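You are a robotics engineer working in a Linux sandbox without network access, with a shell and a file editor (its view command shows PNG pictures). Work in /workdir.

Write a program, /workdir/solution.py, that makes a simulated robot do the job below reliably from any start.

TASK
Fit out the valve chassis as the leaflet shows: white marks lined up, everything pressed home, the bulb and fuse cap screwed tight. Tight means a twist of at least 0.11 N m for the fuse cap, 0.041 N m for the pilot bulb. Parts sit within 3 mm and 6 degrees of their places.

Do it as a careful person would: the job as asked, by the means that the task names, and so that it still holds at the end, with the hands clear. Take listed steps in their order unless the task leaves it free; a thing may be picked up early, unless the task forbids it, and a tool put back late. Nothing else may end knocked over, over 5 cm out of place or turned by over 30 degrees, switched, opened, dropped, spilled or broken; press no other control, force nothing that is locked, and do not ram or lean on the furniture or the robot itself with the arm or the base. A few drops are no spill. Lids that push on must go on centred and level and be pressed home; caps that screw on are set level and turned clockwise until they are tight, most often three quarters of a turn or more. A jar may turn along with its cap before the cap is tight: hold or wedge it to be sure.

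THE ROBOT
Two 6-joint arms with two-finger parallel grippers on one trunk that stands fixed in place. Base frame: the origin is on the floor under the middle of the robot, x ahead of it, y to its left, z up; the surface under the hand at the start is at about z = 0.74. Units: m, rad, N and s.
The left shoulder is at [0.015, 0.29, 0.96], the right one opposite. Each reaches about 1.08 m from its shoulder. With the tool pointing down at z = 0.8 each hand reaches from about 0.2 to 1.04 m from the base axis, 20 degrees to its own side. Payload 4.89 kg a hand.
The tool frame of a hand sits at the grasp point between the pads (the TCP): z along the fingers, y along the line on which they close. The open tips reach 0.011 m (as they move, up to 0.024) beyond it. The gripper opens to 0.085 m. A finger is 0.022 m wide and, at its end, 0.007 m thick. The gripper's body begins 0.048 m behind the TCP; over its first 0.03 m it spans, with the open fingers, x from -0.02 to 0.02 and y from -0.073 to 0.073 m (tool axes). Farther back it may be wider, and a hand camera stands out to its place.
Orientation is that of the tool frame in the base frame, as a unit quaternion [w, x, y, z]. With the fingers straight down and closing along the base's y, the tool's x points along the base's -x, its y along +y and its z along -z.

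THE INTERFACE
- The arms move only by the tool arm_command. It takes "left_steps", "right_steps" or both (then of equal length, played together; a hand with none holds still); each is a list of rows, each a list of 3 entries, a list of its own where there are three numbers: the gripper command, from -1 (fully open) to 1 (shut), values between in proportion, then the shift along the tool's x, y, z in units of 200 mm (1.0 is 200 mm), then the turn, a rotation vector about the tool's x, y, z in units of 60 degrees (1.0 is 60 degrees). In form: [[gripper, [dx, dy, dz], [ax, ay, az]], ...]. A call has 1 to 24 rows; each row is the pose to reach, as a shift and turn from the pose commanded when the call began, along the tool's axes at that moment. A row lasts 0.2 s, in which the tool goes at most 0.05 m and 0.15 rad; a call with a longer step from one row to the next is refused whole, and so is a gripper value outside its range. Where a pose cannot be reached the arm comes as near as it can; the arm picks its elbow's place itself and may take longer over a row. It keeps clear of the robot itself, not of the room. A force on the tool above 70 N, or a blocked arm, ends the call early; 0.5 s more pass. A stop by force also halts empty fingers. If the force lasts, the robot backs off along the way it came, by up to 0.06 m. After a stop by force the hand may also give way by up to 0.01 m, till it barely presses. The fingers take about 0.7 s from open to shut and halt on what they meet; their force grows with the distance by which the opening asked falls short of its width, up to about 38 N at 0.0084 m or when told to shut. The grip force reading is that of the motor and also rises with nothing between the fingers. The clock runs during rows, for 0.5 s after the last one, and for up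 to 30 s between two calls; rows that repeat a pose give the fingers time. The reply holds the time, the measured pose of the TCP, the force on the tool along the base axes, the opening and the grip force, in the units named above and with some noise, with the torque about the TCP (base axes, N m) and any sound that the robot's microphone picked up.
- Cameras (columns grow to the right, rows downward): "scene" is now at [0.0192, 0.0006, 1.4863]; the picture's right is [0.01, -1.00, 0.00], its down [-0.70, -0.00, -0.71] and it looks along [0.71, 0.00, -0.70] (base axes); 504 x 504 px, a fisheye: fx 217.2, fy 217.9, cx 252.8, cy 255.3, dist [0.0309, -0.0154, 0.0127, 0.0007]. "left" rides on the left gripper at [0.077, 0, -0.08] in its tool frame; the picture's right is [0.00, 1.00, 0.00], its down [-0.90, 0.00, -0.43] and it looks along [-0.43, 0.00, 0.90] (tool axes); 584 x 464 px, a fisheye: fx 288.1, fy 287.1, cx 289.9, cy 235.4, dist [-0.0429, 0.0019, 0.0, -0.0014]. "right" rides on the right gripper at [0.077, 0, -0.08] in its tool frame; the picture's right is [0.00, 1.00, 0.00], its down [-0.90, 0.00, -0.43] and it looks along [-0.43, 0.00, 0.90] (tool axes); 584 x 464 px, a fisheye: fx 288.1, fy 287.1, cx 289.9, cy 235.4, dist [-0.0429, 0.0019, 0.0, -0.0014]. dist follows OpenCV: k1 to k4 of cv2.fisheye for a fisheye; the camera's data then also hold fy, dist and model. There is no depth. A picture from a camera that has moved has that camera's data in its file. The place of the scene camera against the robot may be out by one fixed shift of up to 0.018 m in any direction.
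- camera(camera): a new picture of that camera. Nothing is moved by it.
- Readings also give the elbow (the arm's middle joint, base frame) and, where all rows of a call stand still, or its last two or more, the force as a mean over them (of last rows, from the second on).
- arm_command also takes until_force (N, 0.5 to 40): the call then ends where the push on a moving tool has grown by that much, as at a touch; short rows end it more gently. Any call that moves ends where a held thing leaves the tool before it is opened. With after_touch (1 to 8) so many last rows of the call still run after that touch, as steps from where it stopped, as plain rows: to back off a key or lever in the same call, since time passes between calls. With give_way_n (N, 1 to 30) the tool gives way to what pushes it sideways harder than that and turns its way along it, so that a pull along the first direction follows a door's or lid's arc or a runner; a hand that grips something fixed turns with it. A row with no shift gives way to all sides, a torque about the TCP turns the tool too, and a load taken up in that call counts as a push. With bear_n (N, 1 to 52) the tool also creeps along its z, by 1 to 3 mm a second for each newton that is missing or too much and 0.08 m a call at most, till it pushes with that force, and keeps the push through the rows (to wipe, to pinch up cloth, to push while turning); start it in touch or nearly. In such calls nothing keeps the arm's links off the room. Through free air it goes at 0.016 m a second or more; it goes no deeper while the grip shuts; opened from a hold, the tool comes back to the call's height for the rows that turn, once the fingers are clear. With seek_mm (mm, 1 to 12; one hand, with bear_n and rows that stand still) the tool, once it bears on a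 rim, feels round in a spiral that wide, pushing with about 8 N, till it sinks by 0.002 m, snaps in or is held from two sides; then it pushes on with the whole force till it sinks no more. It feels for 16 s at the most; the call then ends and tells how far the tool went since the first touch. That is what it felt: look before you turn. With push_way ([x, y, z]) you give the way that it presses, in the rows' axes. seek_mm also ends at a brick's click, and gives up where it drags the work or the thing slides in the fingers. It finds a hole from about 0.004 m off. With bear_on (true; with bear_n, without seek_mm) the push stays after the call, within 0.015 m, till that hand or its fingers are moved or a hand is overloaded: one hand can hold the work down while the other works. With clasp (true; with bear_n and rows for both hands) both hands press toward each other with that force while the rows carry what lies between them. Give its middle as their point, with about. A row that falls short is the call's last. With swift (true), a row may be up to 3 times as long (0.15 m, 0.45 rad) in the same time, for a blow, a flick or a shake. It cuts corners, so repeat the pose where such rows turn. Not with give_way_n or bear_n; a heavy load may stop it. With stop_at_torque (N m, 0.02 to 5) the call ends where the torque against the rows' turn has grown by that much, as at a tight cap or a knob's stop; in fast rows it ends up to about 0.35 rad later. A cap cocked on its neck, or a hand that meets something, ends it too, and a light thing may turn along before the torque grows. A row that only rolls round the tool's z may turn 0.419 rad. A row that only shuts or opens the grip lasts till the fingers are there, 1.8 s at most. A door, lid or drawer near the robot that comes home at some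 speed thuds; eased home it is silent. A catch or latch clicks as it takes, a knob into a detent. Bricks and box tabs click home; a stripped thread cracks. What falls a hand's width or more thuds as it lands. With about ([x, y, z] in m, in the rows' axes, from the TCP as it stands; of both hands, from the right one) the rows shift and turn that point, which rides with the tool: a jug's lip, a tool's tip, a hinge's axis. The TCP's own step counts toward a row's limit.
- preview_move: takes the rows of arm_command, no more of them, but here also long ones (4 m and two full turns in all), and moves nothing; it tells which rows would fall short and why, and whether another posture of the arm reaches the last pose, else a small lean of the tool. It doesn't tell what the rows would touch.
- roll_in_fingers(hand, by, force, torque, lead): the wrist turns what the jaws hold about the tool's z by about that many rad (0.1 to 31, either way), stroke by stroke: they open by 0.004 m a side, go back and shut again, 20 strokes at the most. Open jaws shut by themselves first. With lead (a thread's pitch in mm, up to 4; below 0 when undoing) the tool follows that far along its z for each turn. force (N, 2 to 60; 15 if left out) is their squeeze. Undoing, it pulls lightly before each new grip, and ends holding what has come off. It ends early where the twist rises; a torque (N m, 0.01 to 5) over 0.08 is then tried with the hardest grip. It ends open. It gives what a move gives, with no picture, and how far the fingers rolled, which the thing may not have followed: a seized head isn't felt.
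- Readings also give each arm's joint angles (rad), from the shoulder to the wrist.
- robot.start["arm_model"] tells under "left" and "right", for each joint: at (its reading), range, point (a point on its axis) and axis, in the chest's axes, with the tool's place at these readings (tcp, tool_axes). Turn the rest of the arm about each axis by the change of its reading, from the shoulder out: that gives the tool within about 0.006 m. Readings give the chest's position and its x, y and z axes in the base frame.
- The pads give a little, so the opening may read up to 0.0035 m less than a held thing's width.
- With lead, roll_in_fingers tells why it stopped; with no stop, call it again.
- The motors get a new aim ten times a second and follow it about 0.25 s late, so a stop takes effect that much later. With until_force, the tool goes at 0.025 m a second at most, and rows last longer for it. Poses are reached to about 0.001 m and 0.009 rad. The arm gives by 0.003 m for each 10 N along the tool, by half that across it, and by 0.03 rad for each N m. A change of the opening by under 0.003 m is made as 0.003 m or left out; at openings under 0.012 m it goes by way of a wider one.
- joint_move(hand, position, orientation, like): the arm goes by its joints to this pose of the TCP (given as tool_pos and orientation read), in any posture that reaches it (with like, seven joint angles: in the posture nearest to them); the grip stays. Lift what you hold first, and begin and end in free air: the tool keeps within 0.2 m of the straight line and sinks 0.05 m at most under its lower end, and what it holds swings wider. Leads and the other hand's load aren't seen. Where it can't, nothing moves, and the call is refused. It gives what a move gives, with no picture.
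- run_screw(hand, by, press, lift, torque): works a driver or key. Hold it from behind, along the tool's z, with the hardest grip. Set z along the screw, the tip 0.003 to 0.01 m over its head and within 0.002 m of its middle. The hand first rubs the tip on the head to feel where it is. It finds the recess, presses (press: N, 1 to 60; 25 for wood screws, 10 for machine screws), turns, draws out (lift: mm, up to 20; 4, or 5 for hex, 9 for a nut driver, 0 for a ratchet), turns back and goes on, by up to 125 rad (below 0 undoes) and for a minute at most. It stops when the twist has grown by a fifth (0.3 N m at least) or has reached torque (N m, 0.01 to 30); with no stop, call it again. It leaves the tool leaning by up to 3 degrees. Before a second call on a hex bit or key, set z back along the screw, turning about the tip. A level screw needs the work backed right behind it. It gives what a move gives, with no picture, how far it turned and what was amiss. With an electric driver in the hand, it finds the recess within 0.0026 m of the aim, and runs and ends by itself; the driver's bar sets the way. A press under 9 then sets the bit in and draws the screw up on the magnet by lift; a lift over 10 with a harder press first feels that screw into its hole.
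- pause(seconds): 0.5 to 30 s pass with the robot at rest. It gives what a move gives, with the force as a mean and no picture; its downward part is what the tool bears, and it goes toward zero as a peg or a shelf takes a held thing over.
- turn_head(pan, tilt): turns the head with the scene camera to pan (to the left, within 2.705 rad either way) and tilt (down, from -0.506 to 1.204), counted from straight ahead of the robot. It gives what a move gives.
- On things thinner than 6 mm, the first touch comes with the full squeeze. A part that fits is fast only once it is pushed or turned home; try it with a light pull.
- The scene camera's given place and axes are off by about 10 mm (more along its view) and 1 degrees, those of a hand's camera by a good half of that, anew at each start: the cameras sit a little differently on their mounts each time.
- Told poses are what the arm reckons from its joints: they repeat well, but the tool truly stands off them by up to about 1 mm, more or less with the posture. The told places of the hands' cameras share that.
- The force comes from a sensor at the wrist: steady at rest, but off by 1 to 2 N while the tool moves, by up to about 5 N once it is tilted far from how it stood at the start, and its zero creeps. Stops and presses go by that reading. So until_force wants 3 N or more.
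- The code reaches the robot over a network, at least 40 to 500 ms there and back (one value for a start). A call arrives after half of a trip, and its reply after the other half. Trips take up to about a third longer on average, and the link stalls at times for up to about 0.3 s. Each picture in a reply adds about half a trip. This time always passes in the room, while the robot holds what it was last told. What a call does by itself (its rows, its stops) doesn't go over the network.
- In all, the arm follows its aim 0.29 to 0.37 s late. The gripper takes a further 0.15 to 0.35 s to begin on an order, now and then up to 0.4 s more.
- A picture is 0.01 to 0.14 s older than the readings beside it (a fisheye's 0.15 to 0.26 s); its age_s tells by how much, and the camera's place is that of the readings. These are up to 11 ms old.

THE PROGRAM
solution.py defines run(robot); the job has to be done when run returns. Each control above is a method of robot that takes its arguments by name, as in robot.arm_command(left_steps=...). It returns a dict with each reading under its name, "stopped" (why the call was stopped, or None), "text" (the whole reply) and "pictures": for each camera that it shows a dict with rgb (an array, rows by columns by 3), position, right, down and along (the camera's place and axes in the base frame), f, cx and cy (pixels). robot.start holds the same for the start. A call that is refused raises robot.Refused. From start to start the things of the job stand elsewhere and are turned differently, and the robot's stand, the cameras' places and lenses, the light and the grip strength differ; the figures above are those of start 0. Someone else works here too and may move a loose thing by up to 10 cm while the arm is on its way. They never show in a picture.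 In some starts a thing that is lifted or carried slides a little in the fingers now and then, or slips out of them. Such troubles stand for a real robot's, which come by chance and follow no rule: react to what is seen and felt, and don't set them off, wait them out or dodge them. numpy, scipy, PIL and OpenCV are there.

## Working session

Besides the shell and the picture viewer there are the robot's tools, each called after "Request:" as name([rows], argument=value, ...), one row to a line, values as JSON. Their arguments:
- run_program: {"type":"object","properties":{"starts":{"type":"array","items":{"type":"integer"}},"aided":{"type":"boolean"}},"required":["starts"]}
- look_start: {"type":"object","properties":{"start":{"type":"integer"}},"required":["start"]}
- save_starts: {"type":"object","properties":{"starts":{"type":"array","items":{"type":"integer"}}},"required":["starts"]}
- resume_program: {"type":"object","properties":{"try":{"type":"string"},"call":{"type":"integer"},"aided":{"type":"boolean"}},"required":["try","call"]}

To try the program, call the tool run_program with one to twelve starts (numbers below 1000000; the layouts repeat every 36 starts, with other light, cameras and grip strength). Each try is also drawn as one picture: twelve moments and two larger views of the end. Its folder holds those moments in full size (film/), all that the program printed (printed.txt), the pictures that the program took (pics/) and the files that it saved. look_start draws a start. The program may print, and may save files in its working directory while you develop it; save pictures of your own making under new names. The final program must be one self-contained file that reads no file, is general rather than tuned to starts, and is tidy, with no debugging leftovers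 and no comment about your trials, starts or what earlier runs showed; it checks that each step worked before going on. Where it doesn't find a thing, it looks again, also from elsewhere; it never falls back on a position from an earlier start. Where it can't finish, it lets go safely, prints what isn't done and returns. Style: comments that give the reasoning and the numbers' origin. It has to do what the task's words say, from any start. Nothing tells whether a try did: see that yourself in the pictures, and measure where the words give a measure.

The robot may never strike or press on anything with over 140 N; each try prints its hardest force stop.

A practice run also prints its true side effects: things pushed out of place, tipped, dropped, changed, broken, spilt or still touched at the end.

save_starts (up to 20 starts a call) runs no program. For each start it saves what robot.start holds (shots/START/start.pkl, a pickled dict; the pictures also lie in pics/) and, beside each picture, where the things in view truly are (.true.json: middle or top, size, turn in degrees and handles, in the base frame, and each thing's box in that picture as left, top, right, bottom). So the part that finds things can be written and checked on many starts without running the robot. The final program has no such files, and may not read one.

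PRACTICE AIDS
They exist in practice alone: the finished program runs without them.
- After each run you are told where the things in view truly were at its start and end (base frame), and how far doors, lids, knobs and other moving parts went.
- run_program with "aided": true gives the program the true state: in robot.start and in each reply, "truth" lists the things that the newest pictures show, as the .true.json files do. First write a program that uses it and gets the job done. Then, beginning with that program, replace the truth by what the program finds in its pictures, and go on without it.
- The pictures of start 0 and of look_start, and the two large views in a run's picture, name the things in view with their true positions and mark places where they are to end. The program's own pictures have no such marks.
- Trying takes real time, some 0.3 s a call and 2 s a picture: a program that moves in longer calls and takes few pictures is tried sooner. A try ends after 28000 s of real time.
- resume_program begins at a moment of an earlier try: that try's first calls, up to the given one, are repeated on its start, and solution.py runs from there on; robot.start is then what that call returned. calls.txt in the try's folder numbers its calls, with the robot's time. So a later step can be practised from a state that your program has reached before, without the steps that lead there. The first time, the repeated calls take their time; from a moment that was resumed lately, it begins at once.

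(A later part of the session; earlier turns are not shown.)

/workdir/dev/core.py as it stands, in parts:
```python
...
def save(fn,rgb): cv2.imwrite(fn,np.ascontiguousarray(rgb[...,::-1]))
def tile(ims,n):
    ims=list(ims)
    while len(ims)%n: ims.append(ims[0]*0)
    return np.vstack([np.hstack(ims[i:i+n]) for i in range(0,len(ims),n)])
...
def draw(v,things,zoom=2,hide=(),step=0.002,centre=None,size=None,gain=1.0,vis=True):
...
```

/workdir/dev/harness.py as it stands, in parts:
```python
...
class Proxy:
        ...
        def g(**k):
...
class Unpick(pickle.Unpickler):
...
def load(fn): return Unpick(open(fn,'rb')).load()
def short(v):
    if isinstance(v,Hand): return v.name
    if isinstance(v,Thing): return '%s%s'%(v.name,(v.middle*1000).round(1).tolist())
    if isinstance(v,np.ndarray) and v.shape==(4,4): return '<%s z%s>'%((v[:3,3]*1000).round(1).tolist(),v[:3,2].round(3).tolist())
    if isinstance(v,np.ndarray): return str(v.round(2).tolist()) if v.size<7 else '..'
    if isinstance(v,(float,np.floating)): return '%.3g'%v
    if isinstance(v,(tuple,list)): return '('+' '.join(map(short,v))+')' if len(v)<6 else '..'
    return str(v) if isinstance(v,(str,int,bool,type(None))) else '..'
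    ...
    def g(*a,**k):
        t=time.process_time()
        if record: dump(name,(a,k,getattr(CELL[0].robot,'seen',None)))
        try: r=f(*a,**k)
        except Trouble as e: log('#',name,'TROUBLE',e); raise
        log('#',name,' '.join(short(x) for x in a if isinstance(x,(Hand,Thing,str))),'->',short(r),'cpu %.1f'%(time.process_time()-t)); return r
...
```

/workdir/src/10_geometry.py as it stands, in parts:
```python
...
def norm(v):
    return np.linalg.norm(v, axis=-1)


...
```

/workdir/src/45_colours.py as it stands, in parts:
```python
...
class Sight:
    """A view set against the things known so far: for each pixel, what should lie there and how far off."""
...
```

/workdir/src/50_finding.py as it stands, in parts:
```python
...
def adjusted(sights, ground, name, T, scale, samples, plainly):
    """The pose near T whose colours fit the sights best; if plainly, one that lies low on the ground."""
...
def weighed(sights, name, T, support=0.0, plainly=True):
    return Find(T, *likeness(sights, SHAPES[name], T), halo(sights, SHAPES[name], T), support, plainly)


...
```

View /workdir/runs/023_start14/film.png

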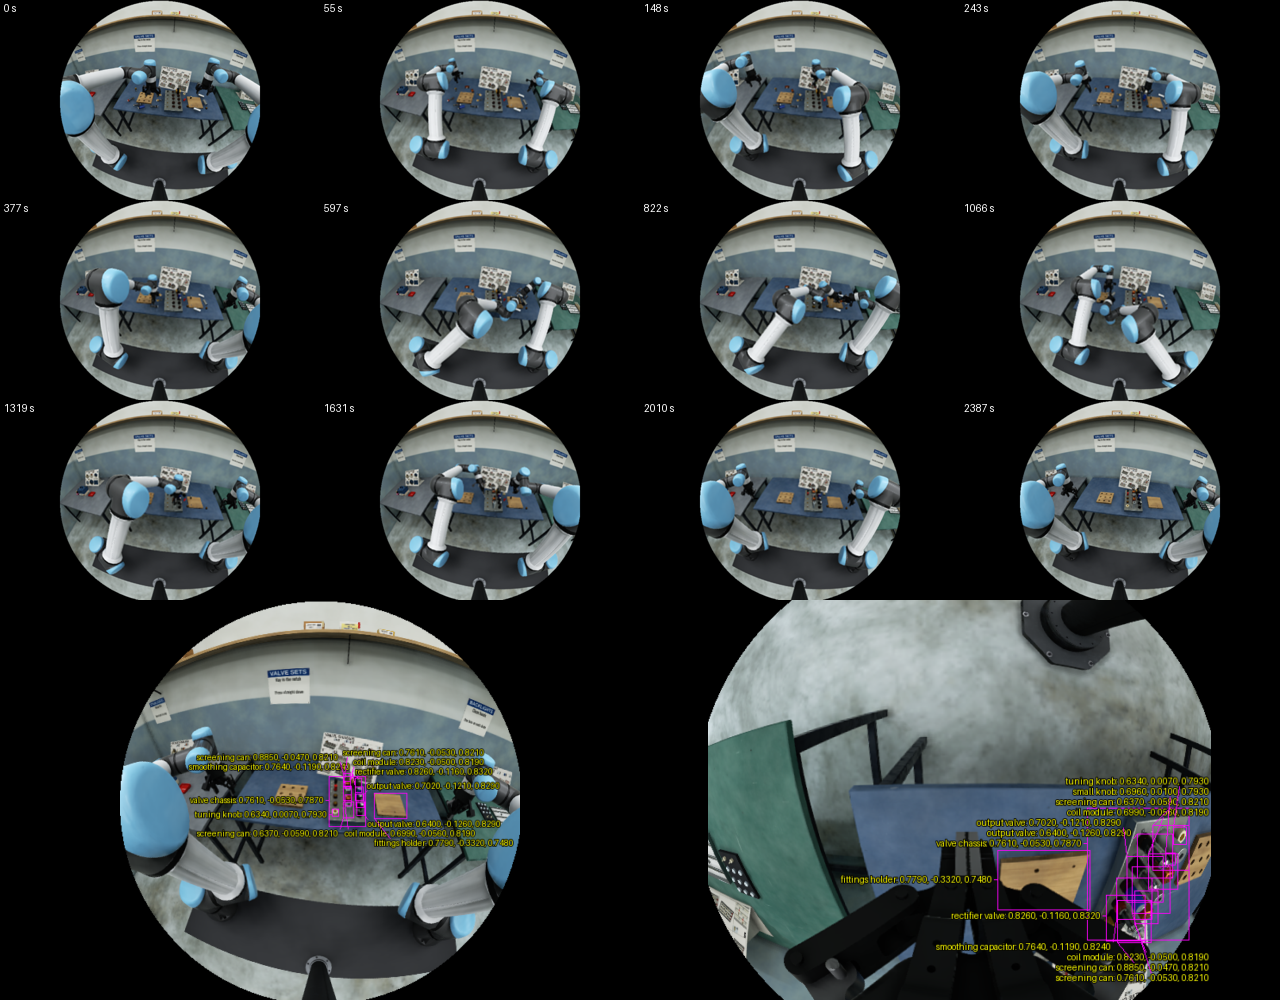

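```bash
cd /workdir && ls -l --time-style=full-iso runs/023_start*/log.txt | cut -c30- ; python3 dev/vlog.py 023_start11 023_start13 023_start3 | cut -c1-260
```

```text
90 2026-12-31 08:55:52.435899113 +0000 runs/023_start11/log.txt
61 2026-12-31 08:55:57.644992593 +0000 runs/023_start13/log.txt
81 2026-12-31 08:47:58.429628786 +0000 runs/023_start14/log.txt
03 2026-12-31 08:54:10.703116357 +0000 runs/023_start18/log.txt
94 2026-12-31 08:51:39.091313814 +0000 runs/023_start3/log.txt
19 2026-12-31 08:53:27.722242709 +0000 runs/023_start9/log.txt
023_start11 
rectifier N50 L g.58 >R g.7 c.86 45.6 45.6 45.6 [snap] x-1.2 
capacitor N102 L g.66 c.81 45.2 45.2 45.2 [snap] x-0.3 
output va N142 L g.58 >R g.71 c.87 45.9 45.9 45.9 [snap] x-1.1 
output va N196 L g.57 >R g.70 c.83 46.0 46.0 46.0 [snap] x-1.2 
small val N249 L g.60 nomark >R g.73 c.84 45.4 45.4 45.4 [snap] x-1.0 
small val N302 L g.62 >R g.67 c.83 45.6 45.6 45.6 [snap] x-0.9 
small val N356 L g.60 nomark >R g.69 c.75 45.4 45.4 45.4 [snap] x-1.3 
coil N408 L g.5 >R g.67 c.84 46.3 46.3 46.3 [snap] x-1.1 
coil N463 L g.48 >R g.67 c.84 52.9 52.9 45.6 45.6 45.6 [snap] x-0.8 
can N517 R g.69 h1.7 >L g.80 c.77 40.0 40.0 [snap] x-1.1 
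can N583 R g.73 h1.8 >L g.86 c.79 40.2 40.2 [snap] x-1.1 
can N642 R g.66 h1.7 >L g.85 c.74 40.1 40.1 [snap] x-0.9 
bulb N700 L !a bulb had to be shifted f! !the jaws shut to 0 mm on t! L g.62 [thud] !the bulb left the left han! R g.68 >L g.53 c.68 56.0 50.7 rrrrrrTTx-1.2 
fuse N829 L g.67 >R g.71 >L g.72 c.76 58.5 !the fuse stopped -2.5 mm f! g.64 c.80 39.4 39.4 x-1.1 
hood N905 L g.45 h0.0 >R g.58 c.66 54.6 54.1 54.7 54.8 54.6 54.7 45.1 45.1 [snap] x-0.6 
fuse cap N976 R g.63 h0.7 c.66 60.5 60.7 60.3 60.2 60.2 60.4 55.7 rrrrrrTTx-1.2 
small kno N1046 R g.71 h1.0 c.69 53.7 !the small knob stopped -2.! g.76 c.78 53.1 !the small knob stopped -2.! g.72 c.65 44.2 44.2 [snap] x-0.9 
small kno N1113 R g.74 h1.2 c.79 44.2 44.2 [snap] x-1.0 
tuning kn N1149 R g.81 h-0.0 c.61 55.4 53.2 !the tuning knob stopped -2! g.80 c.71 53.8 !the tuning knob stopped -2! g.79 c.92 53.0 !the tuning knob stopped -3! g.83 c.70 53.2 !the tuning knob stopped -2! R g.83 h2.0 c.71 53.3 !the tuning knob stopped -2! g.87
023_start13 
rectifier N49 R g.57 >L g.59 c.78 46.5 46.5 46.5 [snap] x-0.4 
capacitor N106 L g.58 >R g.71 c.84 53.8 53.8 49.1 49.1 49.1 [snap] x-0.1 
output va N167 L g.58 >R g.69 c.84 46.3 46.3 46.3 [snap] x-0.4 
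output va N221 L g.58 >R g.71 c.83 46.2 46.2 46.2 [snap] x-0.5 
small val N275 L g.6 nomark >R g.73 c.76 47.0 47.0 47.0 [snap] x-0.4 
small val N331 L g.65 nomark >R g.68 c.81 46.3 46.3 46.3 [snap] x-0.3 
small val N386 L !a coil had to be shifted f! L g.67 nomark >R g.72 c.79 46.3 46.3 46.3 [snap] x-0.2 
coil N457 L g.46 nomark >R g.68 c.84 49.9 49.9 46.8 46.8 [snap] x-0.4 
coil N525 L g.58 nomark >R g.48 c.88 46.8 46.8 46.8 [snap] x-0.3 
can N580 R g.62 h0.2 >L g.84 c.84 40.9 40.9 [snap] x-0.5 
can N648 R g.67 !stopped on the way: a pose! g.61 h-0.3 >L g.85 c.81 54.5 54.4 40.8 40.8 [snap] x-0.2 
can N721 R g.67 h1.8 >L g.85 c.81 41.2 41.2 [snap] x-0.5 
bulb N779 R g.70 >L g.50 c.71 56.9 51.6 rrrrrrTTx-0.7 
fuse N851 R g.78 c.78 59.8 60.1 40.6 40.6 x-0.5 
hood N888 R g.46 h1.1 >L g.62 >R g.43 c.8 46.6 46.6 [snap] x0.1 
fuse cap N958 R g.62 h0.5 c.68 61.8 57.3 rrrrrrTTx-0.6 
small kno N1020 R g.56 h1.1 c.69 54.2 53.7 !the small knob stopped -2.! g.71 c.89 54.7 55.1 56.1 54.9 54.4 55.1 55.3 56.3 55.5 55.7 55.4 56.4 55.8 !the small knob didn't find! g.63 c.81 45.4 45.4 [snap] x-0.3 
small kno N1118 R g.73 h1.0 c.69 55.5 55.2 55.5 56.3 56.2 55.6 54.8 54.5 56.2 56.4 56.0 56.5 55.0 !the small knob didn't find! g.62 c.88 44.8 44.8 [snap] x-0.5 
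tuning kn N1197 R g.74 h2.1 c.64 54.4 54.6 54.6 53.9 !the tuning knob stopped -2! g.81 c.92 45.9 45.9 [snap] x-0.5 
023_start3 
rectifier N47 L g.63 nomark !stopped on the way: a pose! g.58 nomark >R g.68 c.86 45.3 45.3 45.3 [snap] x-1.1 
capacitor N112 L g.56 >R g.71 c.86 52.9 52.9 49.7 49.7 45.1 45.1 [snap] x-1.1 
output va N181 L g.54 >R g.58 c.89 45.6 45.6 45.6 [snap] x-1.1 
output va N233 L g.57 >R g.74 c.79 45.7 45.7 45.7 [snap] x-1.2 
small val N285 L g.61 >R g.62 c.78 46.0 46.0 46.0 [snap] x-1.0 
small val N340 R g.58 nomark >L g.62 c.79 45.8 45.8 45.8 [snap] x-0.8 
small val N396 L g.62 >R g.54 c.81 46.1 46.1 46.1 [snap] x-1.0 
coil N450 L g.55 >R g.71 c.80 46.3 46.3 46.3 [snap] x-0.4 
coil N500 L g.51 >R g.68 c.74 45.8 45.8 45.8 [snap] x-0.6 
can N556 R g.66 h1.3 >L g.82 c.76 40.9 40.9 [snap] x-0.7 
can N626 L g.67 h0.0 >R g.71 c.83 41.0 41.0 [snap] x-1.3 
can N680 L g.64 h-0.1 >R g.83 c.82 40.8 40.8 [snap] x-1.2 
bulb N735 R g.64 >L g.92 >R g.47 c.69 56.4 50.9 rrrrrrTTx-1.7 
fuse N820 L g.64 >R g.66 >L g.73 c.70 39.2 39.2 x-0.9 
hood N886 R g.49 h0.0 >L g.43 c.73 45.8 45.8 [snap] x-0.3 
fuse cap N939 !the jaws shut to 0 mm on t! !the fuse cap isn't as it w! !the fuse cap isn't as it w! !the fuse cap isn't as it w! !the fuse cap has moved! R g.64 h1.1 c.74 61.1 61.0 61.1 61.0 60.5 61.1 56.4 rrrrrrTTx-0.7 
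small kno N1033 L g.58 h0.0 >R g.65 c.84 44.7 44.7 [snap] x-0.9 
small kno N1089 R g.59 h-0.0 c.80 53.6 !the small knob stopped -2.! !stopped on the way: a pose! !stopped on the way: a pose! g.68 c.81 45.5 45.5 [snap] x-1.1 
tuning kn N1155 R g.73 h0.0 c.68 53.8 !the tuning knob stopped -2! g.83 c.90 52.2 !the tuning knob stopped -3! g.69 c.66 54.3 54.8 54.6 54.7 54.0 !the tuning knob stopped -2! g.82 c.88 53.3 !the tuning knob stopped -2! R g.76 h0.0 c.87 44.4 44.4 [snap] x-1.0 
```

```bash
cd /workdir && awk '/## FIT small knob/{f=1} f' runs/023_start11/log.txt | grep -n -B14 -A2 "TROUBLE" | head -20 | cut -c1-250; echo; awk '/## FIT small knob/{f=1} f' runs/023_start11/log.txt | grep -E "grip_in|# bring_over|# foot" | cut -c1-200
```

```text
28-# grip_in small knob -> (<[-0.3, 0.1, 31.1] z[0.04, 0.0, -0.999]> 0.719) cpu 0.6
29-1065 t2302.5 15   l p[522.6, 292.3, 935.7] F[-1.0, -1.8, 4.4] M[0.56, -0.39, -0.1] w85.2 g0 r p[493.3, 219.6, 938.4] F[-0.4, 2.1, -1.7] M[0.06, -0.09, -0.38] w24.0 g43
30-1066 camera left
31-# hole_contrast small knob -> 1.02 cpu 0.0
32-# make_ready right -> (right 4.45) cpu 6.4
33-1067 t2313.4 23   l p[479.9, 499.9, 1020.8] F[0.6, -0.5, 0.1] M[0.06, 0.09, 0.04] w85.2 g0 r p[568.3, 29.6, 857.6] F[0.6, -0.6, -1.0] M[0.08, 0.07, 0.01] w24.0 g44
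34-1068 camera right
35-# fitted_upright chassis[632.8, 29.9, 787.2] -> (<[631.2, 29.5, 739.9] z[0.0, 0.0, 1.0]> 0.69) cpu 0.1
36-1069 t2316.4 5 {'until_force': 6}  r p[566.1, 29.3, 831.8] F[-0.1, -0.4, -0.5] M[0.06, -0.04, 0.02] w24.0 g44
37-1070 t2317.8 3   r p[566.1, 29.3, 831.8] F[-0.1, -0.4, -0.7] M[0.07, -0.04, 0.03] w24.0 g44
38-# bring_over right -> <[566.1, 29.4, 815.0] z[-0.039, 0.011, -0.999]> cpu 0.5
39-1071 t2319.2 2   r p[566.1, 29.3, 830.8] F[-0.1, -0.4, -0.7] M[0.05, -0.04, 0.02] w24.0 g44
40-1072 t2321.8 20 {'until_force': 4}  r p[566.7, 29.6, 825.4] F[0.6, 0.0, -0.1] M[0.06, 0.0, 0.03] w24.0 g43 STOP stopped in row 9 (right hand): the force on the tool changed by as much as was asked; the commanded pose now l
41-# foot 53.7
42:# enter TROUBLE the small knob stopped -2.3 mm from its seat's rim
43:# put_in TROUBLE the small knob stopped -2.3 mm from its seat's rim
44-small knob: the small knob stopped -2.3 mm from its seat's rim
45-1073 t2323.1 2   r p[567.4, 29.6, 857.9] F[0.1, -0.2, -1.8] M[0.03, 0.02, 0.0] w24.0 g44
--
51-1079 camera left

# grip_in small knob -> (<[-0.3, 0.1, 31.1] z[0.04, 0.0, -0.999]> 0.719) cpu 0.6
# bring_over right -> <[566.1, 29.4, 815.0] z[-0.039, 0.011, -0.999]> cpu 0.5
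# foot 53.7
# grip_in small knob -> (<[-0.3, -0.0, 31.4] z[0.042, 0.002, -0.999]> 0.765) cpu 0.6
# bring_over right -> <[565.1, 29.8, 815.1] z[0.04, -0.013, -0.999]> cpu 0.4
# foot 53.1
# grip_in small knob -> (<[-0.4, 0.0, 31.8] z[0.038, 0.001, -0.999]> 0.722) cpu 0.6
# bring_over right -> <[566.6, 29.1, 815.8] z[-0.026, 0.028, -0.999]> cpu 0.2
# foot 44.2
# foot 44.2
# grip_in small knob -> (<[-0.1, 0.0, 31.6] z[0.006, 0.006, -1.0]> 0.749) cpu 0.6
# bring_over right -> <[566.7, -32.2, 815.4] z[0.0, -0.008, -1.0]> cpu 0.4
# foot 44.2
# foot 44.2
# grip_in tuning knob -> (<[0.0, 0.2, 30.8] z[-0.002, -0.002, -1.0]> 0.816) cpu 0.6
# bring_over right -> <[564.4, -94.7, 815.4] z[0.002, -0.002, -1.0]> cpu 0.2
# foot 55.4
# foot 53.2
# grip_in tuning knob -> (<[-0.2, 0.3, 30.7] z[-0.003, -0.002, -1.0]> 0.807) cpu 0.5
# bring_over right -> <[567.1, -94.4, 814.4] z[-0.001, 0.004, -1.0]> cpu 0.3
# foot 53.8
# grip_in tuning knob -> (<[0.0, 0.3, 31.0] z[0.002, -0.002, -1.0]> 0.794) cpu 0.6
# bring_over right -> <[566.5, -94.4, 814.8] z[0.0, 0.003, -1.0]> cpu 0.6
# foot 53.0
# grip_in tuning knob -> (<[0.0, -0.0, 30.9] z[-0.001, -0.001, -1.0]> 0.837) cpu 0.5
# bring_over right -> <[566.5, -94.4, 814.5] z[0.0, 0.001, -1.0]> cpu 0.3
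# foot 53.2
# grip_in tuning knob -> (<[-0.1, -0.1, 31.0] z[-0.003, 0.001, -1.0]> 0.834) cpu 0.5
# bring_over right -> <[566.4, -94.2, 815.1] z[0.003, -0.001, -1.0]> cpu 0.6
# foot 53.3
# grip_in tuning knob -> (<[-0.0, 0.1, 30.6] z[-0.004, 0.0, -1.0]> 0.871) cpu 0.5
# bring_over right -> <[566.9, -94.4, 814.4] z[-0.003, 0.003, -1.0]> cpu 0.3
# foot 44.6
# foot 44.6
```

```bash
cd /workdir && export OMP_NUM_THREADS=1 OPENBLAS_NUM_THREADS=1 && grep -n -A32 "^def fit_edges" src/40_views.py src/50_finding.py | cut -d- -f3- | head -70; grep -n -A16 "^def fitted_upright" src/*.py | cut -d- -f3-; cat > dev/vent.py <<'E'
"""vent.py RUNS: for each entry: local correction (b-a) and where it really went in (c-b)"""
import sys,re,numpy as np
rows=[]
for run in sys.argv[1:]:
    last=None
    for l in open('runs/%s/log.txt'%run):
        if l.startswith('## FIT'): name=' '.join(l.split()[2:-6])
        m=re.match(r'\d+ t[\d.]+ .* ([lr]) p(\[[^\]]*\])',l)
        if m: last=np.array(eval(m[2])); hand=m[1]
        m=re.match(r'(\d+) camera',l)
        if m: cam=m[1]
        m=re.match(r'# fitted_upright chassis(\[[^\]]*\]) -> \(<(\[[^\]]*\]).*> ([\d.]+)',l)
        if m: corr=(np.array(eval(m[2]))-eval(m[1]))[:2]; sup=float(m[3])
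        if l.startswith('# bring_over') and 'TROUBLE' not in l: over=last
        if l.startswith('# enter') and 'TROUBLE' not in l: rows.append((run,name,hand,cam,sup,corr,(last-over)[:2]))
for grp in (('rectifier','capacitor','output valve'),('small valve','coil'),('can',),('bulb','fuse','hood','fuse cap'),('small knob','tuning knob')):
    r=[x for x in rows if x[1] in grp]; corr=np.array([x[5] for x in r]); res=np.array([x[6] for x in r])
    print(grp[0],len(r),'rms corr %.2f  rms after local %.2f  rms without local %.2f'%tuple(np.sqrt((a**2).sum(1).mean()) for a in (corr,res,res+corr)))
for x in rows:
    if x[1] in ('bulb','fuse','hood','fuse cap','small knob','tuning knob') and np.hypot(*x[6])>0.7: print(x[0],x[1],x[2],x[3],x[4],x[5].round(1),x[6].round(1),(x[5]+x[6]).round(1))
E
python3 dev/vent.py 023_start{3,9,11,13,14,18}
```

```text
src/40_views.py:83:def fit_edges(views, shape, locate, spread, slide, reaches=(4, 3, 2, 1.5), step=3 * MM, others=()):
    """Least squares on edges: the numbers x that lay the shape's outline on the pictures' edges.

    locate(x, view) gives the poses of the camera and of the shape; x = 0 is the first guess and
    spread its uncertainty. Edges are searched anew, and nearer by, in each round."""
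    def seen(x, view, points):
        camera, T = locate(x, view)
        return view.pixels(place(inv(camera) @ T, points))

    def misfit(x):
        return np.concatenate([np.sum((seen(x, v, points) - goal) * normals, 1)
                               for v, points, goal, normals, *_ in matches])

    x, spread = np.zeros(len(spread)), np.asarray(spread)
    for reach in reaches:
        matches = []
        for view in views:
            camera, T = locate(x, view)
            eye = (inv(T) @ camera)[:3, 3]
            lines = [s.outline(eye, step) for s in shape.solids]
            trust = np.repeat([EDGE_TRUST.get(s.colour, 1) for s in shape.solids], [len(line[0]) for line in lines])
            points, tangents = map(np.vstack, zip(*lines))
            keep = (trust > 0) & view.inside(seen(x, view, points)) & unhidden(
                camera[:3, 3], place(T, points), [Thing("", shape, T), *others], view.body)
            points, tangents = points[keep], tangents[keep]
            if len(points) < 8:
                continue
            uv = seen(x, view, points)
            normals = unit(seen(x, view, points + 0.1 * MM * tangents) - uv)[:, ::-1] * [-1, 1]
            offset, clear = find_edges(view, uv, normals, reach, slide)
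            matches.append((view, points, uv + offset[:, None] * normals, normals, clear ** 2, trust[keep]))
        if not matches:
            return EdgeFit(x, np.zeros(1))

    """A standing thing's pose by its edges, and the share of them that the views bear out."""
    fit = fit_edges(views, thing.shape, lambda x, view: (view.camera, moved(thing.T, x)), spread, slide,
                    others=[t for t in things if t is not thing and t.name != "bench"])
    return moved(thing.T, fit.x), fit.support.mean()


def calibrate(views, chassis):
    """The true mount of one hand's camera, and the chassis as that arm reckons it, from rolled views.

    A camera may sit 15 mm off its told place, which is some 20 pixels here: so the first slide is long."""
    mount, T = inv(views[0].tool) @ views[0].camera, chassis.T
    for slide, reaches in ((28, (8, 6)), (8, (5, 3)), (2, (3, 2, 1.5))):
        fit = fit_edges(views, chassis.shape, lambda x, view: (view.tool @ mount @ nudge(x[4:]), moved(T, x)),
                        [0.006, 0.006, 0.0001, 0.03] + [0.006] * 3 + [0.01] * 3, slide, reaches)
        mount, T = mount @ nudge(fit.x[4:]), moved(T, fit.x)
    return mount, T, fit.support
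rectifier 24 rms corr 0.54  rms after local 0.80  rms without local 0.76
small valve 30 rms corr 0.46  rms after local 0.78  rms without local 0.79
can 18 rms corr 0.53  rms after local 0.72  rms without local 0.80
bulb 24 rms corr 0.75  rms after local 0.79  rms without local 0.79
small knob 18 rms corr 0.58  rms after local 0.81  rms without local 0.62
023_start3 hood l 923 0.735 [-0.6  0.3] [-0.5 -1. ] [-1.1 -0.7]
023_start3 tuning knob r 1269 0.87 [-0.6  0.4] [ 0.5 -0.8] [-0.1 -0.4]
023_start9 fuse r 861 0.583 [-0.8  1.8] [ 0.6 -1.9] [-0.2 -0.1]
023_start9 small knob r 1036 0.871 [-0.3  0.1] [-0.9  1.1] [-1.2  1.2]
023_start9 small knob r 1076 0.602 [-0.8  0.3] [ 1.4 -0.9] [ 0.6 -0.6]
023_start9 tuning knob r 1161 0.92 [-0.4  0.1] [0.9 0.1] [0.5 0.2]
023_start11 fuse l 891 0.802 [-0.3  0.1] [ 0.8 -0.4] [ 0.5 -0.3]
023_start11 fuse cap r 997 0.666 [-0.6 -0.1] [-0.9 -0.5] [-1.5 -0.6]
023_start13 bulb l 812 0.717 [-0.2  0.2] [ 0.3 -0.7] [ 0.1 -0.5]
023_start14 hood r 932 0.687 [0.2 0.6] [-1.3 -0.7] [-1.1 -0.1]
023_start14 fuse cap r 973 0.705 [-0.2  0.9] [-0.4  0.6] [-0.6  1.5]
023_start14 tuning knob r 1182 0.923 [-0.5  0.1] [ 0.4 -0.7] [-0.1 -0.6]
023_start18 bulb l 867 0.721 [-0.4  0.1] [ 0.  -0.7] [-0.4 -0.6]
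023_start18 hood r 1017 0.684 [-1.1 -0.2] [1.2 0.1] [ 0.1 -0.1]
023_start18 small knob r 1123 0.64 [-1.2 -0.4] [1. 0.] [-0.2 -0.4]
023_start18 small knob r 1194 0.637 [-0.4  0. ] [0.7 0.7] [0.3 0.7]
023_start18 tuning knob r 1237 0.662 [-0.5 -0.4] [0.6 0.6] [0.1 0.2]
```

```bash
cd /workdir && grep -h -B3 -A1 "out of reach" runs/023_start{3,13}/log.txt | grep -v TROUBLE | cut -c1-620 | head -30; grep -c "out of reach" runs/02[13]*/log.txt
```

```text
65 camera right
# grip_in rectifier -> (<[37.0, -0.5, 13.0] z[-1.0, 0.007, 0.02]> 0.636) cpu 0.7
# mark_in rectifier -> None cpu 0.1
66 t124.3 16   l p[614.7, -204.0, 884.5] F[1.0, 0.9, 3.3] M[0.02, 0.56, -0.16] w33.2 g41 r p[704.4, -201.2, 890.3] F[1.0, -0.7, -1.8] M[0.03, 0.29, -0.12] w51.2 g0 ['left hand out of reach, approached as far as the arm can: row 6 (row 6: the arm would meet the other arm; short by 0.005 m and 0.052 rad)']
67 t126.3 0 {'seconds': 1.5}  l p[614.8, -204.1, 884.5] F[1.0, 0.8, 2.9] M[0.01, 0.51, -0.14] w33.2 g42 r p[704.2, -201.4, 890.3] F[1.2, -0.9, -1.8] M[0.03, 0.32, -0.14] w51.2 g0
rectifier: stopped on the way: a pose was out of reach
68 t129.4 9   l p[605.7, -228.2, 877.5] F[1.9, 0.1, 3.7] M[-0.04, 0.73, -0.03] w33.2 g41 r p[671.5, -228.7, 853.2] F[-0.1, -1.3, -2.0] M[0.15, 0.25, -0.16] w85.2 g0
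--
1116 t2210.6 2   r p[616.0, 89.7, 858.4] F[-0.4, 0.6, 0.2] M[-0.07, -0.04, 0.0] w24.8 g42
1117 t2220.1 24   l p[617.8, 334.6, 1069.3] F[0.1, 0.3, 0.3] M[-0.05, 0.06, 0.0] w85.2 g0 r p[577.1, -316.1, 994.5] F[-0.3, 0.1, -1.0] M[-0.02, 0.07, -0.01] w24.8 g42
1118 t2226.6 24   l p[725.5, -13.7, 953.7] F[1.0, 0.0, 1.4] M[-0.12, 0.23, 0.09] w85.2 g0 r p[537.6, -569.1, 1022.4] F[0.2, 0.6, -0.5] M[-0.09, 0.07, 0.01] w24.8 g41
1119 t2232.1 22   l p[611.5, -236.3, 874.6] F[1.5, 0.1, 1.9] M[-0.12, 0.37, 0.07] w85.2 g0 r p[672.5, -272.3, 909.9] F[1.2, -0.8, -2.2] M[-0.04, 0.37, -0.16] w24.8 g42 ["left hand out of reach, approached as far as the arm can: row 19 (row 19: the arm would meet the robot's body; short by 0.007 m and 0.017 rad)"]
1120 t2234.2 0 {'seconds': 1.5}  l p[611.5, -236.3, 874.5] F[1.3, 0.1, 1.9] M[-0.12, 0.36, 0.06] w85.2 g0 r p[672.5, -272.3, 910.0] F[1.3, -0.7, -2.1] M[-0.03, 0.36, -0.14] w24.8 g42
small knob: stopped on the way: a pose was out of reach
1121 t2237.5 9   l p[611.5, -236.2, 874.6] F[1.4, 0.0, 2.0] M[-0.11, 0.36, 0.08] w85.2 g0 r p[665.6, -249.4, 908.2] F[0.9, -0.8, -2.2] M[-0.01, 0.32, -0.16] w24.8 g41 ["left hand out of reach, approached as far as the arm can: row 1 (row 1: the arm would meet the robot's body; short by 0.013 m and 0.14 rad)"]
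1122 t2239.6 0 {'seconds': 1.5}  l p[611.5, -236.2, 874.8] F[1.4, -0.2, 2.0] M[-0.1, 0.37, 0.09] w85.2 g0 r p[665.5, -249.4, 907.9] F[0.8, -0.8, -2.1] M[-0.03, 0.31, -0.13] w24.8 g42
small knob: stopped on the way: a pose was out of reach
1123 t2247.8 24   l p[517.4, -131.5, 886.3] F[0.3, 1.6, 3.1] M[-0.07, 0.36, -0.2] w85.2 g0 r p[628.1, -156.9, 882.9] F[-2.7, -0.9, -1.9] M[0.21, 0.06, -0.39] w24.8 g42
--
666 t1317.7 5   r p[669.5, -375.6, 890.4] F[1.7, -0.4, 1.9] M[-0.18, -0.18, 0.14] w36.4 g38
667 camera left
# grip_in can -> (<[-30.4, -0.2, 20.6] z[0.965, -0.001, -0.262]> 0.67) cpu 0.7
668 t1320.8 10   l p[593.5, -379.6, 876.7] F[-0.5, 0.1, 1.0] M[0.1, 0.01, 0.06] w85.1 g0 r p[662.7, -381.6, 865.5] F[2.7, -1.5, 1.9] M[-0.03, -0.05, 0.01] w36.4 g38 ['left hand out of reach, approached as far as the arm can: row 4 (row 4: the arm would meet the other arm; short by 0.006 m and 0.087 rad)']
669 t1323.1 0 {'seconds': 1.5}  l p[593.5, -379.7, 876.7] F[-0.5, -0.2, 1.2] M[0.15, 0.03, 0.09] w85.1 g0 r p[662.6, -381.6, 865.5] F[2.7, -1.6, 2.0] M[-0.03, -0.05, 0.0] w36.4 g38
can: stopped on the way: a pose was out of reach
670 t1326.2 7   l p[579.2, -373.7, 845.9] F[1.9, 0.0, 0.6] M[0.06, 0.22, -0.03] w85.1 g0 r p[646.7, -386.2, 864.1] F[1.6, -0.1, 1.1] M[-0.14, -0.09, 0.17] w36.4 g38
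runs/021_start0/log.txt:0
runs/021_start2/log.txt:0
runs/021_start7/log.txt:0
runs/021_start8/log.txt:0
runs/023_start11/log.txt:0
runs/023_start13/log.txt:3
runs/023_start14/log.txt:0
runs/023_start18/log.txt:0
runs/023_start3/log.txt:10
runs/023_start9/log.txt:0
```

```bash
cd /workdir && awk '/## FIT capac/{f=1} /## FIT output/{f=0} f' runs/023_start18/log.txt | grep -E "^#|camera" | cut -c1-170 | head -24; echo; awk '/## FIT fuse cap/{f=1} /## FIT small knob/{f=0} f' runs/023_start3/log.txt | cut -c1-200 | head -48; cat dev/vpick.py
```

```text
## FIT capacitor (0, 66) t 232.1 N 106
# plan_pick capacitor[685.8, 326.4, 756.3] -> (1.95 right <[-18.2, -4.9, 42.1] z[0.933, 0.25, -0.259]> 0.05) cpu 0.3
# plan_pick capacitor[685.8, 326.4, 756.3] -> (1.95 right <[-18.2, -4.9, 42.1] z[0.933, 0.25, -0.259]> 0.05) cpu 0.3
109 camera right
# refresh  -> None cpu 0.1
# plan_pick capacitor[685.8, 326.4, 756.5] -> (1.77 right <[-18.2, -4.9, 42.1] z[0.933, 0.25, -0.259]> 0.05) cpu 0.3
111 camera right
# found capacitor[686.7, 325.7, 757.5]
# refresh  -> None cpu 0.2
# pick_up TROUBLE the capacitor has moved
# plan_pick capacitor[686.7, 325.7, 757.5] -> (1.81 right <[-18.2, -4.9, 42.1] z[0.933, 0.25, -0.259]> 0.05) cpu 0.3
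# plan_pick capacitor[686.7, 325.7, 757.5] -> (1.81 right <[-18.2, -4.9, 42.1] z[0.933, 0.25, -0.259]> 0.05) cpu 0.3
113 camera right
# refresh  -> None cpu 0.1
# plan_pick capacitor[685.1, 326.5, 756.4] -> (1.93 right <[-18.2, -4.9, 42.1] z[0.933, 0.25, -0.259]> 0.05) cpu 0.3
115 camera right
# found capacitor[686.9, 326.3, 756.9]
# refresh  -> None cpu 0.2
# pick_up TROUBLE the capacitor has moved
# plan_pick capacitor[686.9, 326.3, 756.9] -> (1.84 right <[-18.2, -4.9, 42.1] z[0.933, 0.25, -0.259]> 0.05) cpu 0.3
# plan_pick capacitor[686.9, 326.3, 756.9] -> (1.84 right <[-18.2, -4.9, 42.1] z[0.933, 0.25, -0.259]> 0.05) cpu 0.3
117 camera right
# refresh  -> None cpu 0.1
# plan_pick capacitor[685.6, 326.5, 756.8] -> (1.88 right <[-18.2, -4.9, 42.1] z[0.933, 0.25, -0.259]> 0.05) cpu 0.3

## FIT fuse cap (-128, -66) t 1817.4 N 939
# plan_pick fuse cap[637.5, -334.5, 766.5] -> (1.99 left <[-1.9, -3.2, 33.0] z[0.087, 0.15, -0.985]> 0.038) cpu 0.1
# plan_pick fuse cap[637.5, -334.5, 766.5] -> (1.99 left <[-1.9, -3.2, 33.0] z[0.087, 0.15, -0.985]> 0.038) cpu 0.1
940 t1822.5 16   l p[641.9, -276.1, 845.9] F[-0.2, 1.3, 0.5] M[-0.17, -0.01, -0.03] w0.0 g30 r p[479.7, -500.8, 1020.6] F[0.1, 0.7, 1.0] M[-0.1, 0.02, 0.02] w85.2 g0
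941 camera left
# refresh  -> None cpu 0.1
# plan_pick fuse cap[636.6, -334.9, 766.5] -> (1.93 left <[-2.6, -2.6, 33.0] z[0.123, 0.123, -0.985]> 0.038) cpu 0.1
942 t1824.6 5   l p[631.1, -319.2, 858.6] F[-0.2, 1.2, 0.5] M[-0.17, 0.0, -0.02] w38.1 g0 r p[479.4, -499.8, 1020.7] F[-0.1, 1.2, 1.0] M[-0.17, 0.02, -0.01] w85.2 g0
943 camera left
# refresh  -> None cpu 0.1
# located fuse cap[637.0, -334.7, 766.5] -> <[637.0, -334.4, 755.9] z[-0.0, -0.0, 1.0]> cpu 0.1
944 t1825.8 1   l p[632.6, -324.6, 829.2] F[-0.7, 1.1, 0.8] M[-0.16, -0.08, -0.02] w38.1 g0
945 t1828.2 5 {'until_force': 6}  l p[635.8, -331.1, 789.6] F[-0.1, 0.9, 1.2] M[-0.12, 0.0, -0.01] w38.1 g0
946 t1829.8 1   l p[635.6, -331.2, 789.3] F[0.1, 0.9, 1.1] M[-0.11, 0.02, 0.0] w0.0 g33
947 t1831.3 1   l p[635.6, -331.2, 789.3] F[0.1, 1.0, 1.1] M[-0.13, 0.03, -0.01] w38.1 g0
# pick_up TROUBLE the jaws shut to 0 mm on the fuse cap of 20 mm
fuse cap: the jaws shut to 0 mm on the fuse cap of 20 mm
948 t1832.9 4   l p[631.0, -319.2, 858.3] F[-0.3, 1.3, 0.0] M[-0.19, -0.02, -0.06] w38.1 g0
949 t1838.5 24   l p[482.2, 499.9, 1021.0] F[0.3, 0.7, 0.1] M[-0.09, 0.04, -0.03] w38.1 g0 r p[684.2, -318.5, 916.9] F[-0.4, 0.5, 0.3] M[-0.08, -0.03, 0.01] w85.2 g0
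950 camera right
951 t1842.3 15   l p[480.2, 500.8, 1021.0] F[0.3, 0.8, 0.1] M[-0.09, 0.04, -0.02] w38.1 g0 r p[659.3, -302.1, 919.7] F[1.6, 0.7, -0.3] M[-0.09, 0.25, -0.1] w85.2 g0
952 camera right
# found fuse cap[697.8, -313.6, 766.6]
# refresh  -> None cpu 0.6
# look_over  -> None cpu 0.6
# plan_pick fuse cap[697.8, -313.6, 766.6] -> (1.94 right <[-3.7, 0.0, 33.0] z[0.174, -0.0, -0.985]> 0.038) cpu 0.3
# plan_pick fuse cap[697.8, -313.6, 766.6] -> (1.94 right <[-3.7, 0.0, 33.0] z[0.174, -0.0, -0.985]> 0.038) cpu 0.3
953 t1847.1 11   l p[480.4, 500.1, 1020.2] F[0.3, 0.7, 0.5] M[-0.09, 0.03, -0.03] w38.1 g0 r p[684.8, -363.3, 831.7] F[-0.5, 1.2, 0.0] M[-0.18, -0.02, 0.04] w85.2 g0
954 camera right
# found fuse cap[696.7, -313.4, 768.8]
# refresh  -> None cpu 0.2
# pick_up TROUBLE the fuse cap isn't as it was seen
fuse cap: the fuse cap isn't as it was seen
# plan_pick fuse cap[696.7, -313.4, 768.8] -> (1.92 right <[-2.6, -2.6, 33.0] z[0.123, 0.123, -0.985]> 0.038) cpu 0.2
# plan_pick fuse cap[696.7, -313.4, 768.8] -> (1.91 right <[-3.2, -1.9, 33.0] z[0.15, 0.087, -0.985]> 0.038) cpu 0.2
955 t1851.4 11   l p[480.3, 500.0, 1020.1] F[-0.1, 0.9, 0.3] M[-0.15, -0.01, -0.02] w38.1 g0 r p[718.9, -363.7, 829.2] F[-0.3, 0.9, 0.2] M[-0.14, -0.02, -0.03] w85.2 g0
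956 camera right
# found fuse cap[698.6, -314.1, 767.5]
# refresh  -> None cpu 0.2
# pick_up TROUBLE the fuse cap isn't as it was seen
fuse cap: the fuse cap isn't as it was seen
# plan_pick fuse cap[698.6, -314.1, 767.5] -> (1.91 right <[-3.7, 0.0, 33.0] z[0.174, -0.0, -0.985]> 0.038) cpu 0.3
# plan_pick fuse cap[698.6, -314.1, 767.5] -> (1.91 right <[-3.7, 0.0, 33.0] z[0.174, -0.0, -0.985]> 0.038) cpu 0.3
957 t1855.2 7   l p[480.4, 500.3, 1021.4] F[-0.1, 0.6, 0.0] M[-0.1, -0.01, -0.04] w38.1 g0 r p[695.8, -390.4, 800.2] F[-1.7, 1.4, 0.4] M[-0.2, -0.21, -0.17] w85.2 g0
958 camera right
# found fuse cap[698.5, -312.8, 769.0]
# refresh  -> None cpu 0.2
# pick_up TROUBLE the fuse cap isn't as it was seen
"""vpick.py run N..: the views of `located` calls with the things drawn"""
import sys,glob; sys.path.insert(0,'/workdir/dev')
from harness import *
ims=[]; S=int(os.environ.get('S',330))
for a in sys.argv[1:]:
    run,n=a.split(':'); f=[x for x in sorted(glob.glob(f'runs/{run}/rec/*located*')) if int(os.path.basename(x)[:4])>=int(n)][0]
    (c,part,views),k,seen=load(f); part.T=c.located(part,views); print(f,short(part.T),[(t['name'],t['centre'],t['tilt']) for t in seen or [] if norm(t['centre']-part.middle)<0.03])
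    ims+=[draw(v,[t for t in c.things if t.name not in('bench','leaflet')],zoom=float(os.environ.get('Z',1)),centre=part.middle,size=(S,S),gain=1.2) for v in views]
save('tmp/a.png',tile(ims,int(os.environ.get('N',4))))
```

```bash
cd /workdir && export OMP_NUM_THREADS=1 OPENBLAS_NUM_THREADS=1 && sed -n '/^class Find/,/^def find_parts/p' src/50_finding.py | head -150; grep -n -A28 "^def merit" src/*.py | cut -d- -f3-; cat > tmp/t.py <<'E'
import sys,glob; sys.path.insert(0,'/workdir/dev')
from harness import *
ims=[]
for run,n,name in (('023_start18',111,'capacitor'),('023_start18',115,'capacitor'),('023_start3',954,'fuse cap'),('023_start3',958,'fuse cap')):
    (c,views,pt),k,seen=load('runs/%s/rec/%04d_refresh.pkl'%(run,n))
    part=min((t for t in c.loose if t.name==name),key=lambda t:norm(t.middle-pt))
    near=[p for p in c.loose if norm(p.middle-pt)<0.11]
    sights=[Sight(v,[t for t in c.things if t not in near]) for v in views]
    f=weighed(sights,name,part.T); T=adjusted(sights,c.ground,name,part.T,0.5,600,True); g=weighed(sights,name,T)
    print(run,n,short(part.T),f.worth,f.pixels,short(T),g.worth,[t['centre'] for t in seen if norm(t['centre']-part.middle)<0.03])
    ims.append(draw(views[0],[part],zoom=1.5,centre=part.middle,size=(300,300),gain=1.0))
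save('tmp/a.png',tile(ims,4))
E
python3 tmp/t.py
```

```text
class Find(NamedTuple):
    """A part's pose, with what speaks for it."""
    T: np.ndarray
    like: float  # see likeness
    pixels: float
    around: float  # see halo
    support: float  # the share of its outline that lies on edges
    plainly: bool

    @property
    def worth(self):
        return self.like - 0.7 * max(self.around + 0.5, 0)

    def rank(self, name):
        radius = CLUES[name].radius
        if self.worth < 0.5 or self.pixels < 8 * radius:
            return 0.0
        return ((self.like - 0.4 * self.around) * min(self.pixels, 400 * radius) ** 0.25
                * (0.3 + self.support) * (1.0 if self.plainly else 0.85)
                * (0.7 if name == "fuse cap" and self.T[2, 2] < -0.9 else 1.0))


def weighed(sights, name, T, support=0.0, plainly=True):
    return Find(T, *likeness(sights, SHAPES[name], T), halo(sights, SHAPES[name], T), support, plainly)


def sharpened(sights, ground, name, T):
    """The pose near T that fits the part's edges; T itself where they are unclear."""
    plainly, pivot = lies_plainly(name, ground, T), pose(Z * length_of(name) / 2)

    def changed(x):
        return pose(x[:3] + (T @ pivot)[:3, 3], turn(x[3:]) @ T[:3, :3]) @ inv(pivot)

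    tilt = 0.1 if not plainly else 0.02 if abs(T[2, 2]) < 0.99 else 1e-3
    near = [t for t in sights[0].things if t.name not in ("bench", "hand", "link") and t.gap(T[:3, 3], 0.15) < 0.15]
    fit = fit_edges([s.view for s in sights], SHAPES[name], lambda x, view: (view.camera, changed(x)),
                    [1.5 * MM, 1.5 * MM, (0.2 if plainly else 1.5) * MM, tilt, tilt, 0.05], 1, (4, 2.5, 1.5), 2 * MM, near)
    support = fit.support.mean()
    return weighed(sights, name, changed(fit.x) if support > 0.4 else T, support, plainly)


def best_at(sights, ground, name, spot):
    """The likeliest pose of a part whose clue is at the spot, or None."""
    shape, clue, finds = SHAPES[name], CLUES[name], []

    def attitudes(pitches, lifts=(0,)):
        pitch, heading, lift, along = grid(pitches, np.arange(0, 360, 22.5), lifts, [1, 0.6, 1.4])
        return (pose(spot + np.outer(lift, Z)) @ spin(Z, heading * DEG) @ spin(Y, pitch * DEG)
                @ pose(-np.outer(along * clue.along * MM, Z)))

    plain = rested(name, ground, attitudes([90, 0, 180]))
    for tries, plainly in ((plain, True), (attitudes([30, 50, 70, 110, 130], (0, 0.01)), False)):
        values, along = fitness(sights, ground, name, tries, 150, plainly), tries[:, :3, 2]
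        for _ in range(3):
            best = values.argmax()
            values[along @ along[best] > 0.6] = -np.inf
            T = adjusted(sights, ground, name, tries[best], 1, 200, plainly)
            if likeness(sights, shape, T)[0] < 0.3:
                break
            finds.append(sharpened(sights, ground, name, adjusted(sights, ground, name, T, 0.4, 600, plainly)))
    return best_of(name, [find for find in finds if has_room(name, find.T, sights[0].things)])


def best_of(name, finds):
    return max((find for find in finds if find and find.rank(name) > 0), key=lambda find: find.rank(name), default=None)


def fuse_in_well(sights, ground):
    """The fuse is thin and dull, so it is first looked for in its board's well, at each quarter turn of the board."""
    finds = []
    for board in (thing for thing in sights[0].things if thing.name == "board"):
        for T in board.T @ spin(Z, np.arange(4) * 90 * DEG) @ pose(FUSE_WELL):
            near = nearest(sights, T[:3, 3])
            if near:
                finds.append(sharpened(near, ground, "fuse", adjusted(near, ground, "fuse", T, 0.7, 600, True)))
    return best_of("fuse", finds)


def nearest(sights, spot):
    return sorted((s for s in sights if s.faces(spot)), key=lambda s: norm(s.eye - spot))[:4]


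def has_room(name, T, things):
    """Two things can't be in one place. The board is left out, as its wells aren't in its shape."""
    points = place(T, SHAPES[name].skin[0][:200])
    return not any(np.mean(t.gap(points, 0.0) < -3 * MM) > 0.05 for t in things if t.name != "board")


def find_parts(sights, ground, name, count, near=None):
src/45_colours.py:132:def merit(sights, shape, T, samples):
    """Sum of the evidence over all pixels that the shape would cover."""
    return sum(np.sum(np.prod(s.weigh(shape, T, samples), 0), -1) for s in sights)


def likeness(sights, shape, T):
    """Mean evidence over the shape (up to 2; over 1 for the right thing), and the pixels that it rests on."""
    weights, odds = np.concatenate([s.weigh(shape, T, 1500) for s in sights], -1)
    return float(weights @ odds / max(weights.sum(), 1e-9)), float(weights.sum() * sights[0].view.focal[0] ** 2)


def halo(sights, shape, T):
    """Mean evidence just outside the shape's outline: high where it is only a piece of something larger."""
    points, normals, colours = (a[:1500] for a in shape.skin[:3])
    total, count = 0.0, 1e-9
    for sight in sights:
        seen_from = inv(sight.view.camera) @ T
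        p = place(seen_from, points + 4 * MM * normals)
        grazing = np.abs(np.sum(unit(p) * (normals @ seen_from[:3, :3].T), 1)) < 0.3
        shows, odds = sight.evidence(p, colours)
        weight = grazing * shows / np.sum(p * p, 1)
        total, count = total + weight @ odds, count + weight.sum()
    return total / count


def climb(value, x, spread, rounds, batch=48):
    """Cross-entropy search for a maximum near x: sample, keep the best, narrow."""
    x, spread = np.array(x, float), np.array(spread, float)
    for _ in range(rounds):
023_start18 111 <[671.6, 365.9, 754.8] z[0.338, -0.94, 0.042]> -0.4425281096102078 5918.924754260624 <[675.2, 362.1, 747.4] z[0.201, -0.871, 0.448]> 0.4784901527497918 [[0.685, 0.327, 0.756]]
023_start18 115 <[671.0, 366.0, 755.0] z[0.336, -0.941, 0.033]> -0.4575643563226732 5894.937736627081 <[674.3, 366.8, 752.4] z[0.237, -0.954, 0.185]> -0.19891519789094533 [[0.685, 0.327, 0.756]]
023_start3 954 <[699.0, -315.2, 756.3] z[-0.111, 0.157, 0.981]> 0.47872122596471134 1521.1110321536653 <[697.4, -313.3, 756.3] z[0.017, -0.02, 1.0]> 0.7886956993059083 [[0.697, -0.314, 0.766]]
023_start3 958 <[699.7, -315.2, 757.1] z[-0.101, 0.099, 0.99]> 0.41913725560026616 1513.534250401999 <[698.9, -314.7, 757.1] z[-0.101, 0.099, 0.99]> 0.4492322757885919 [[0.697, -0.314, 0.766]]
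```

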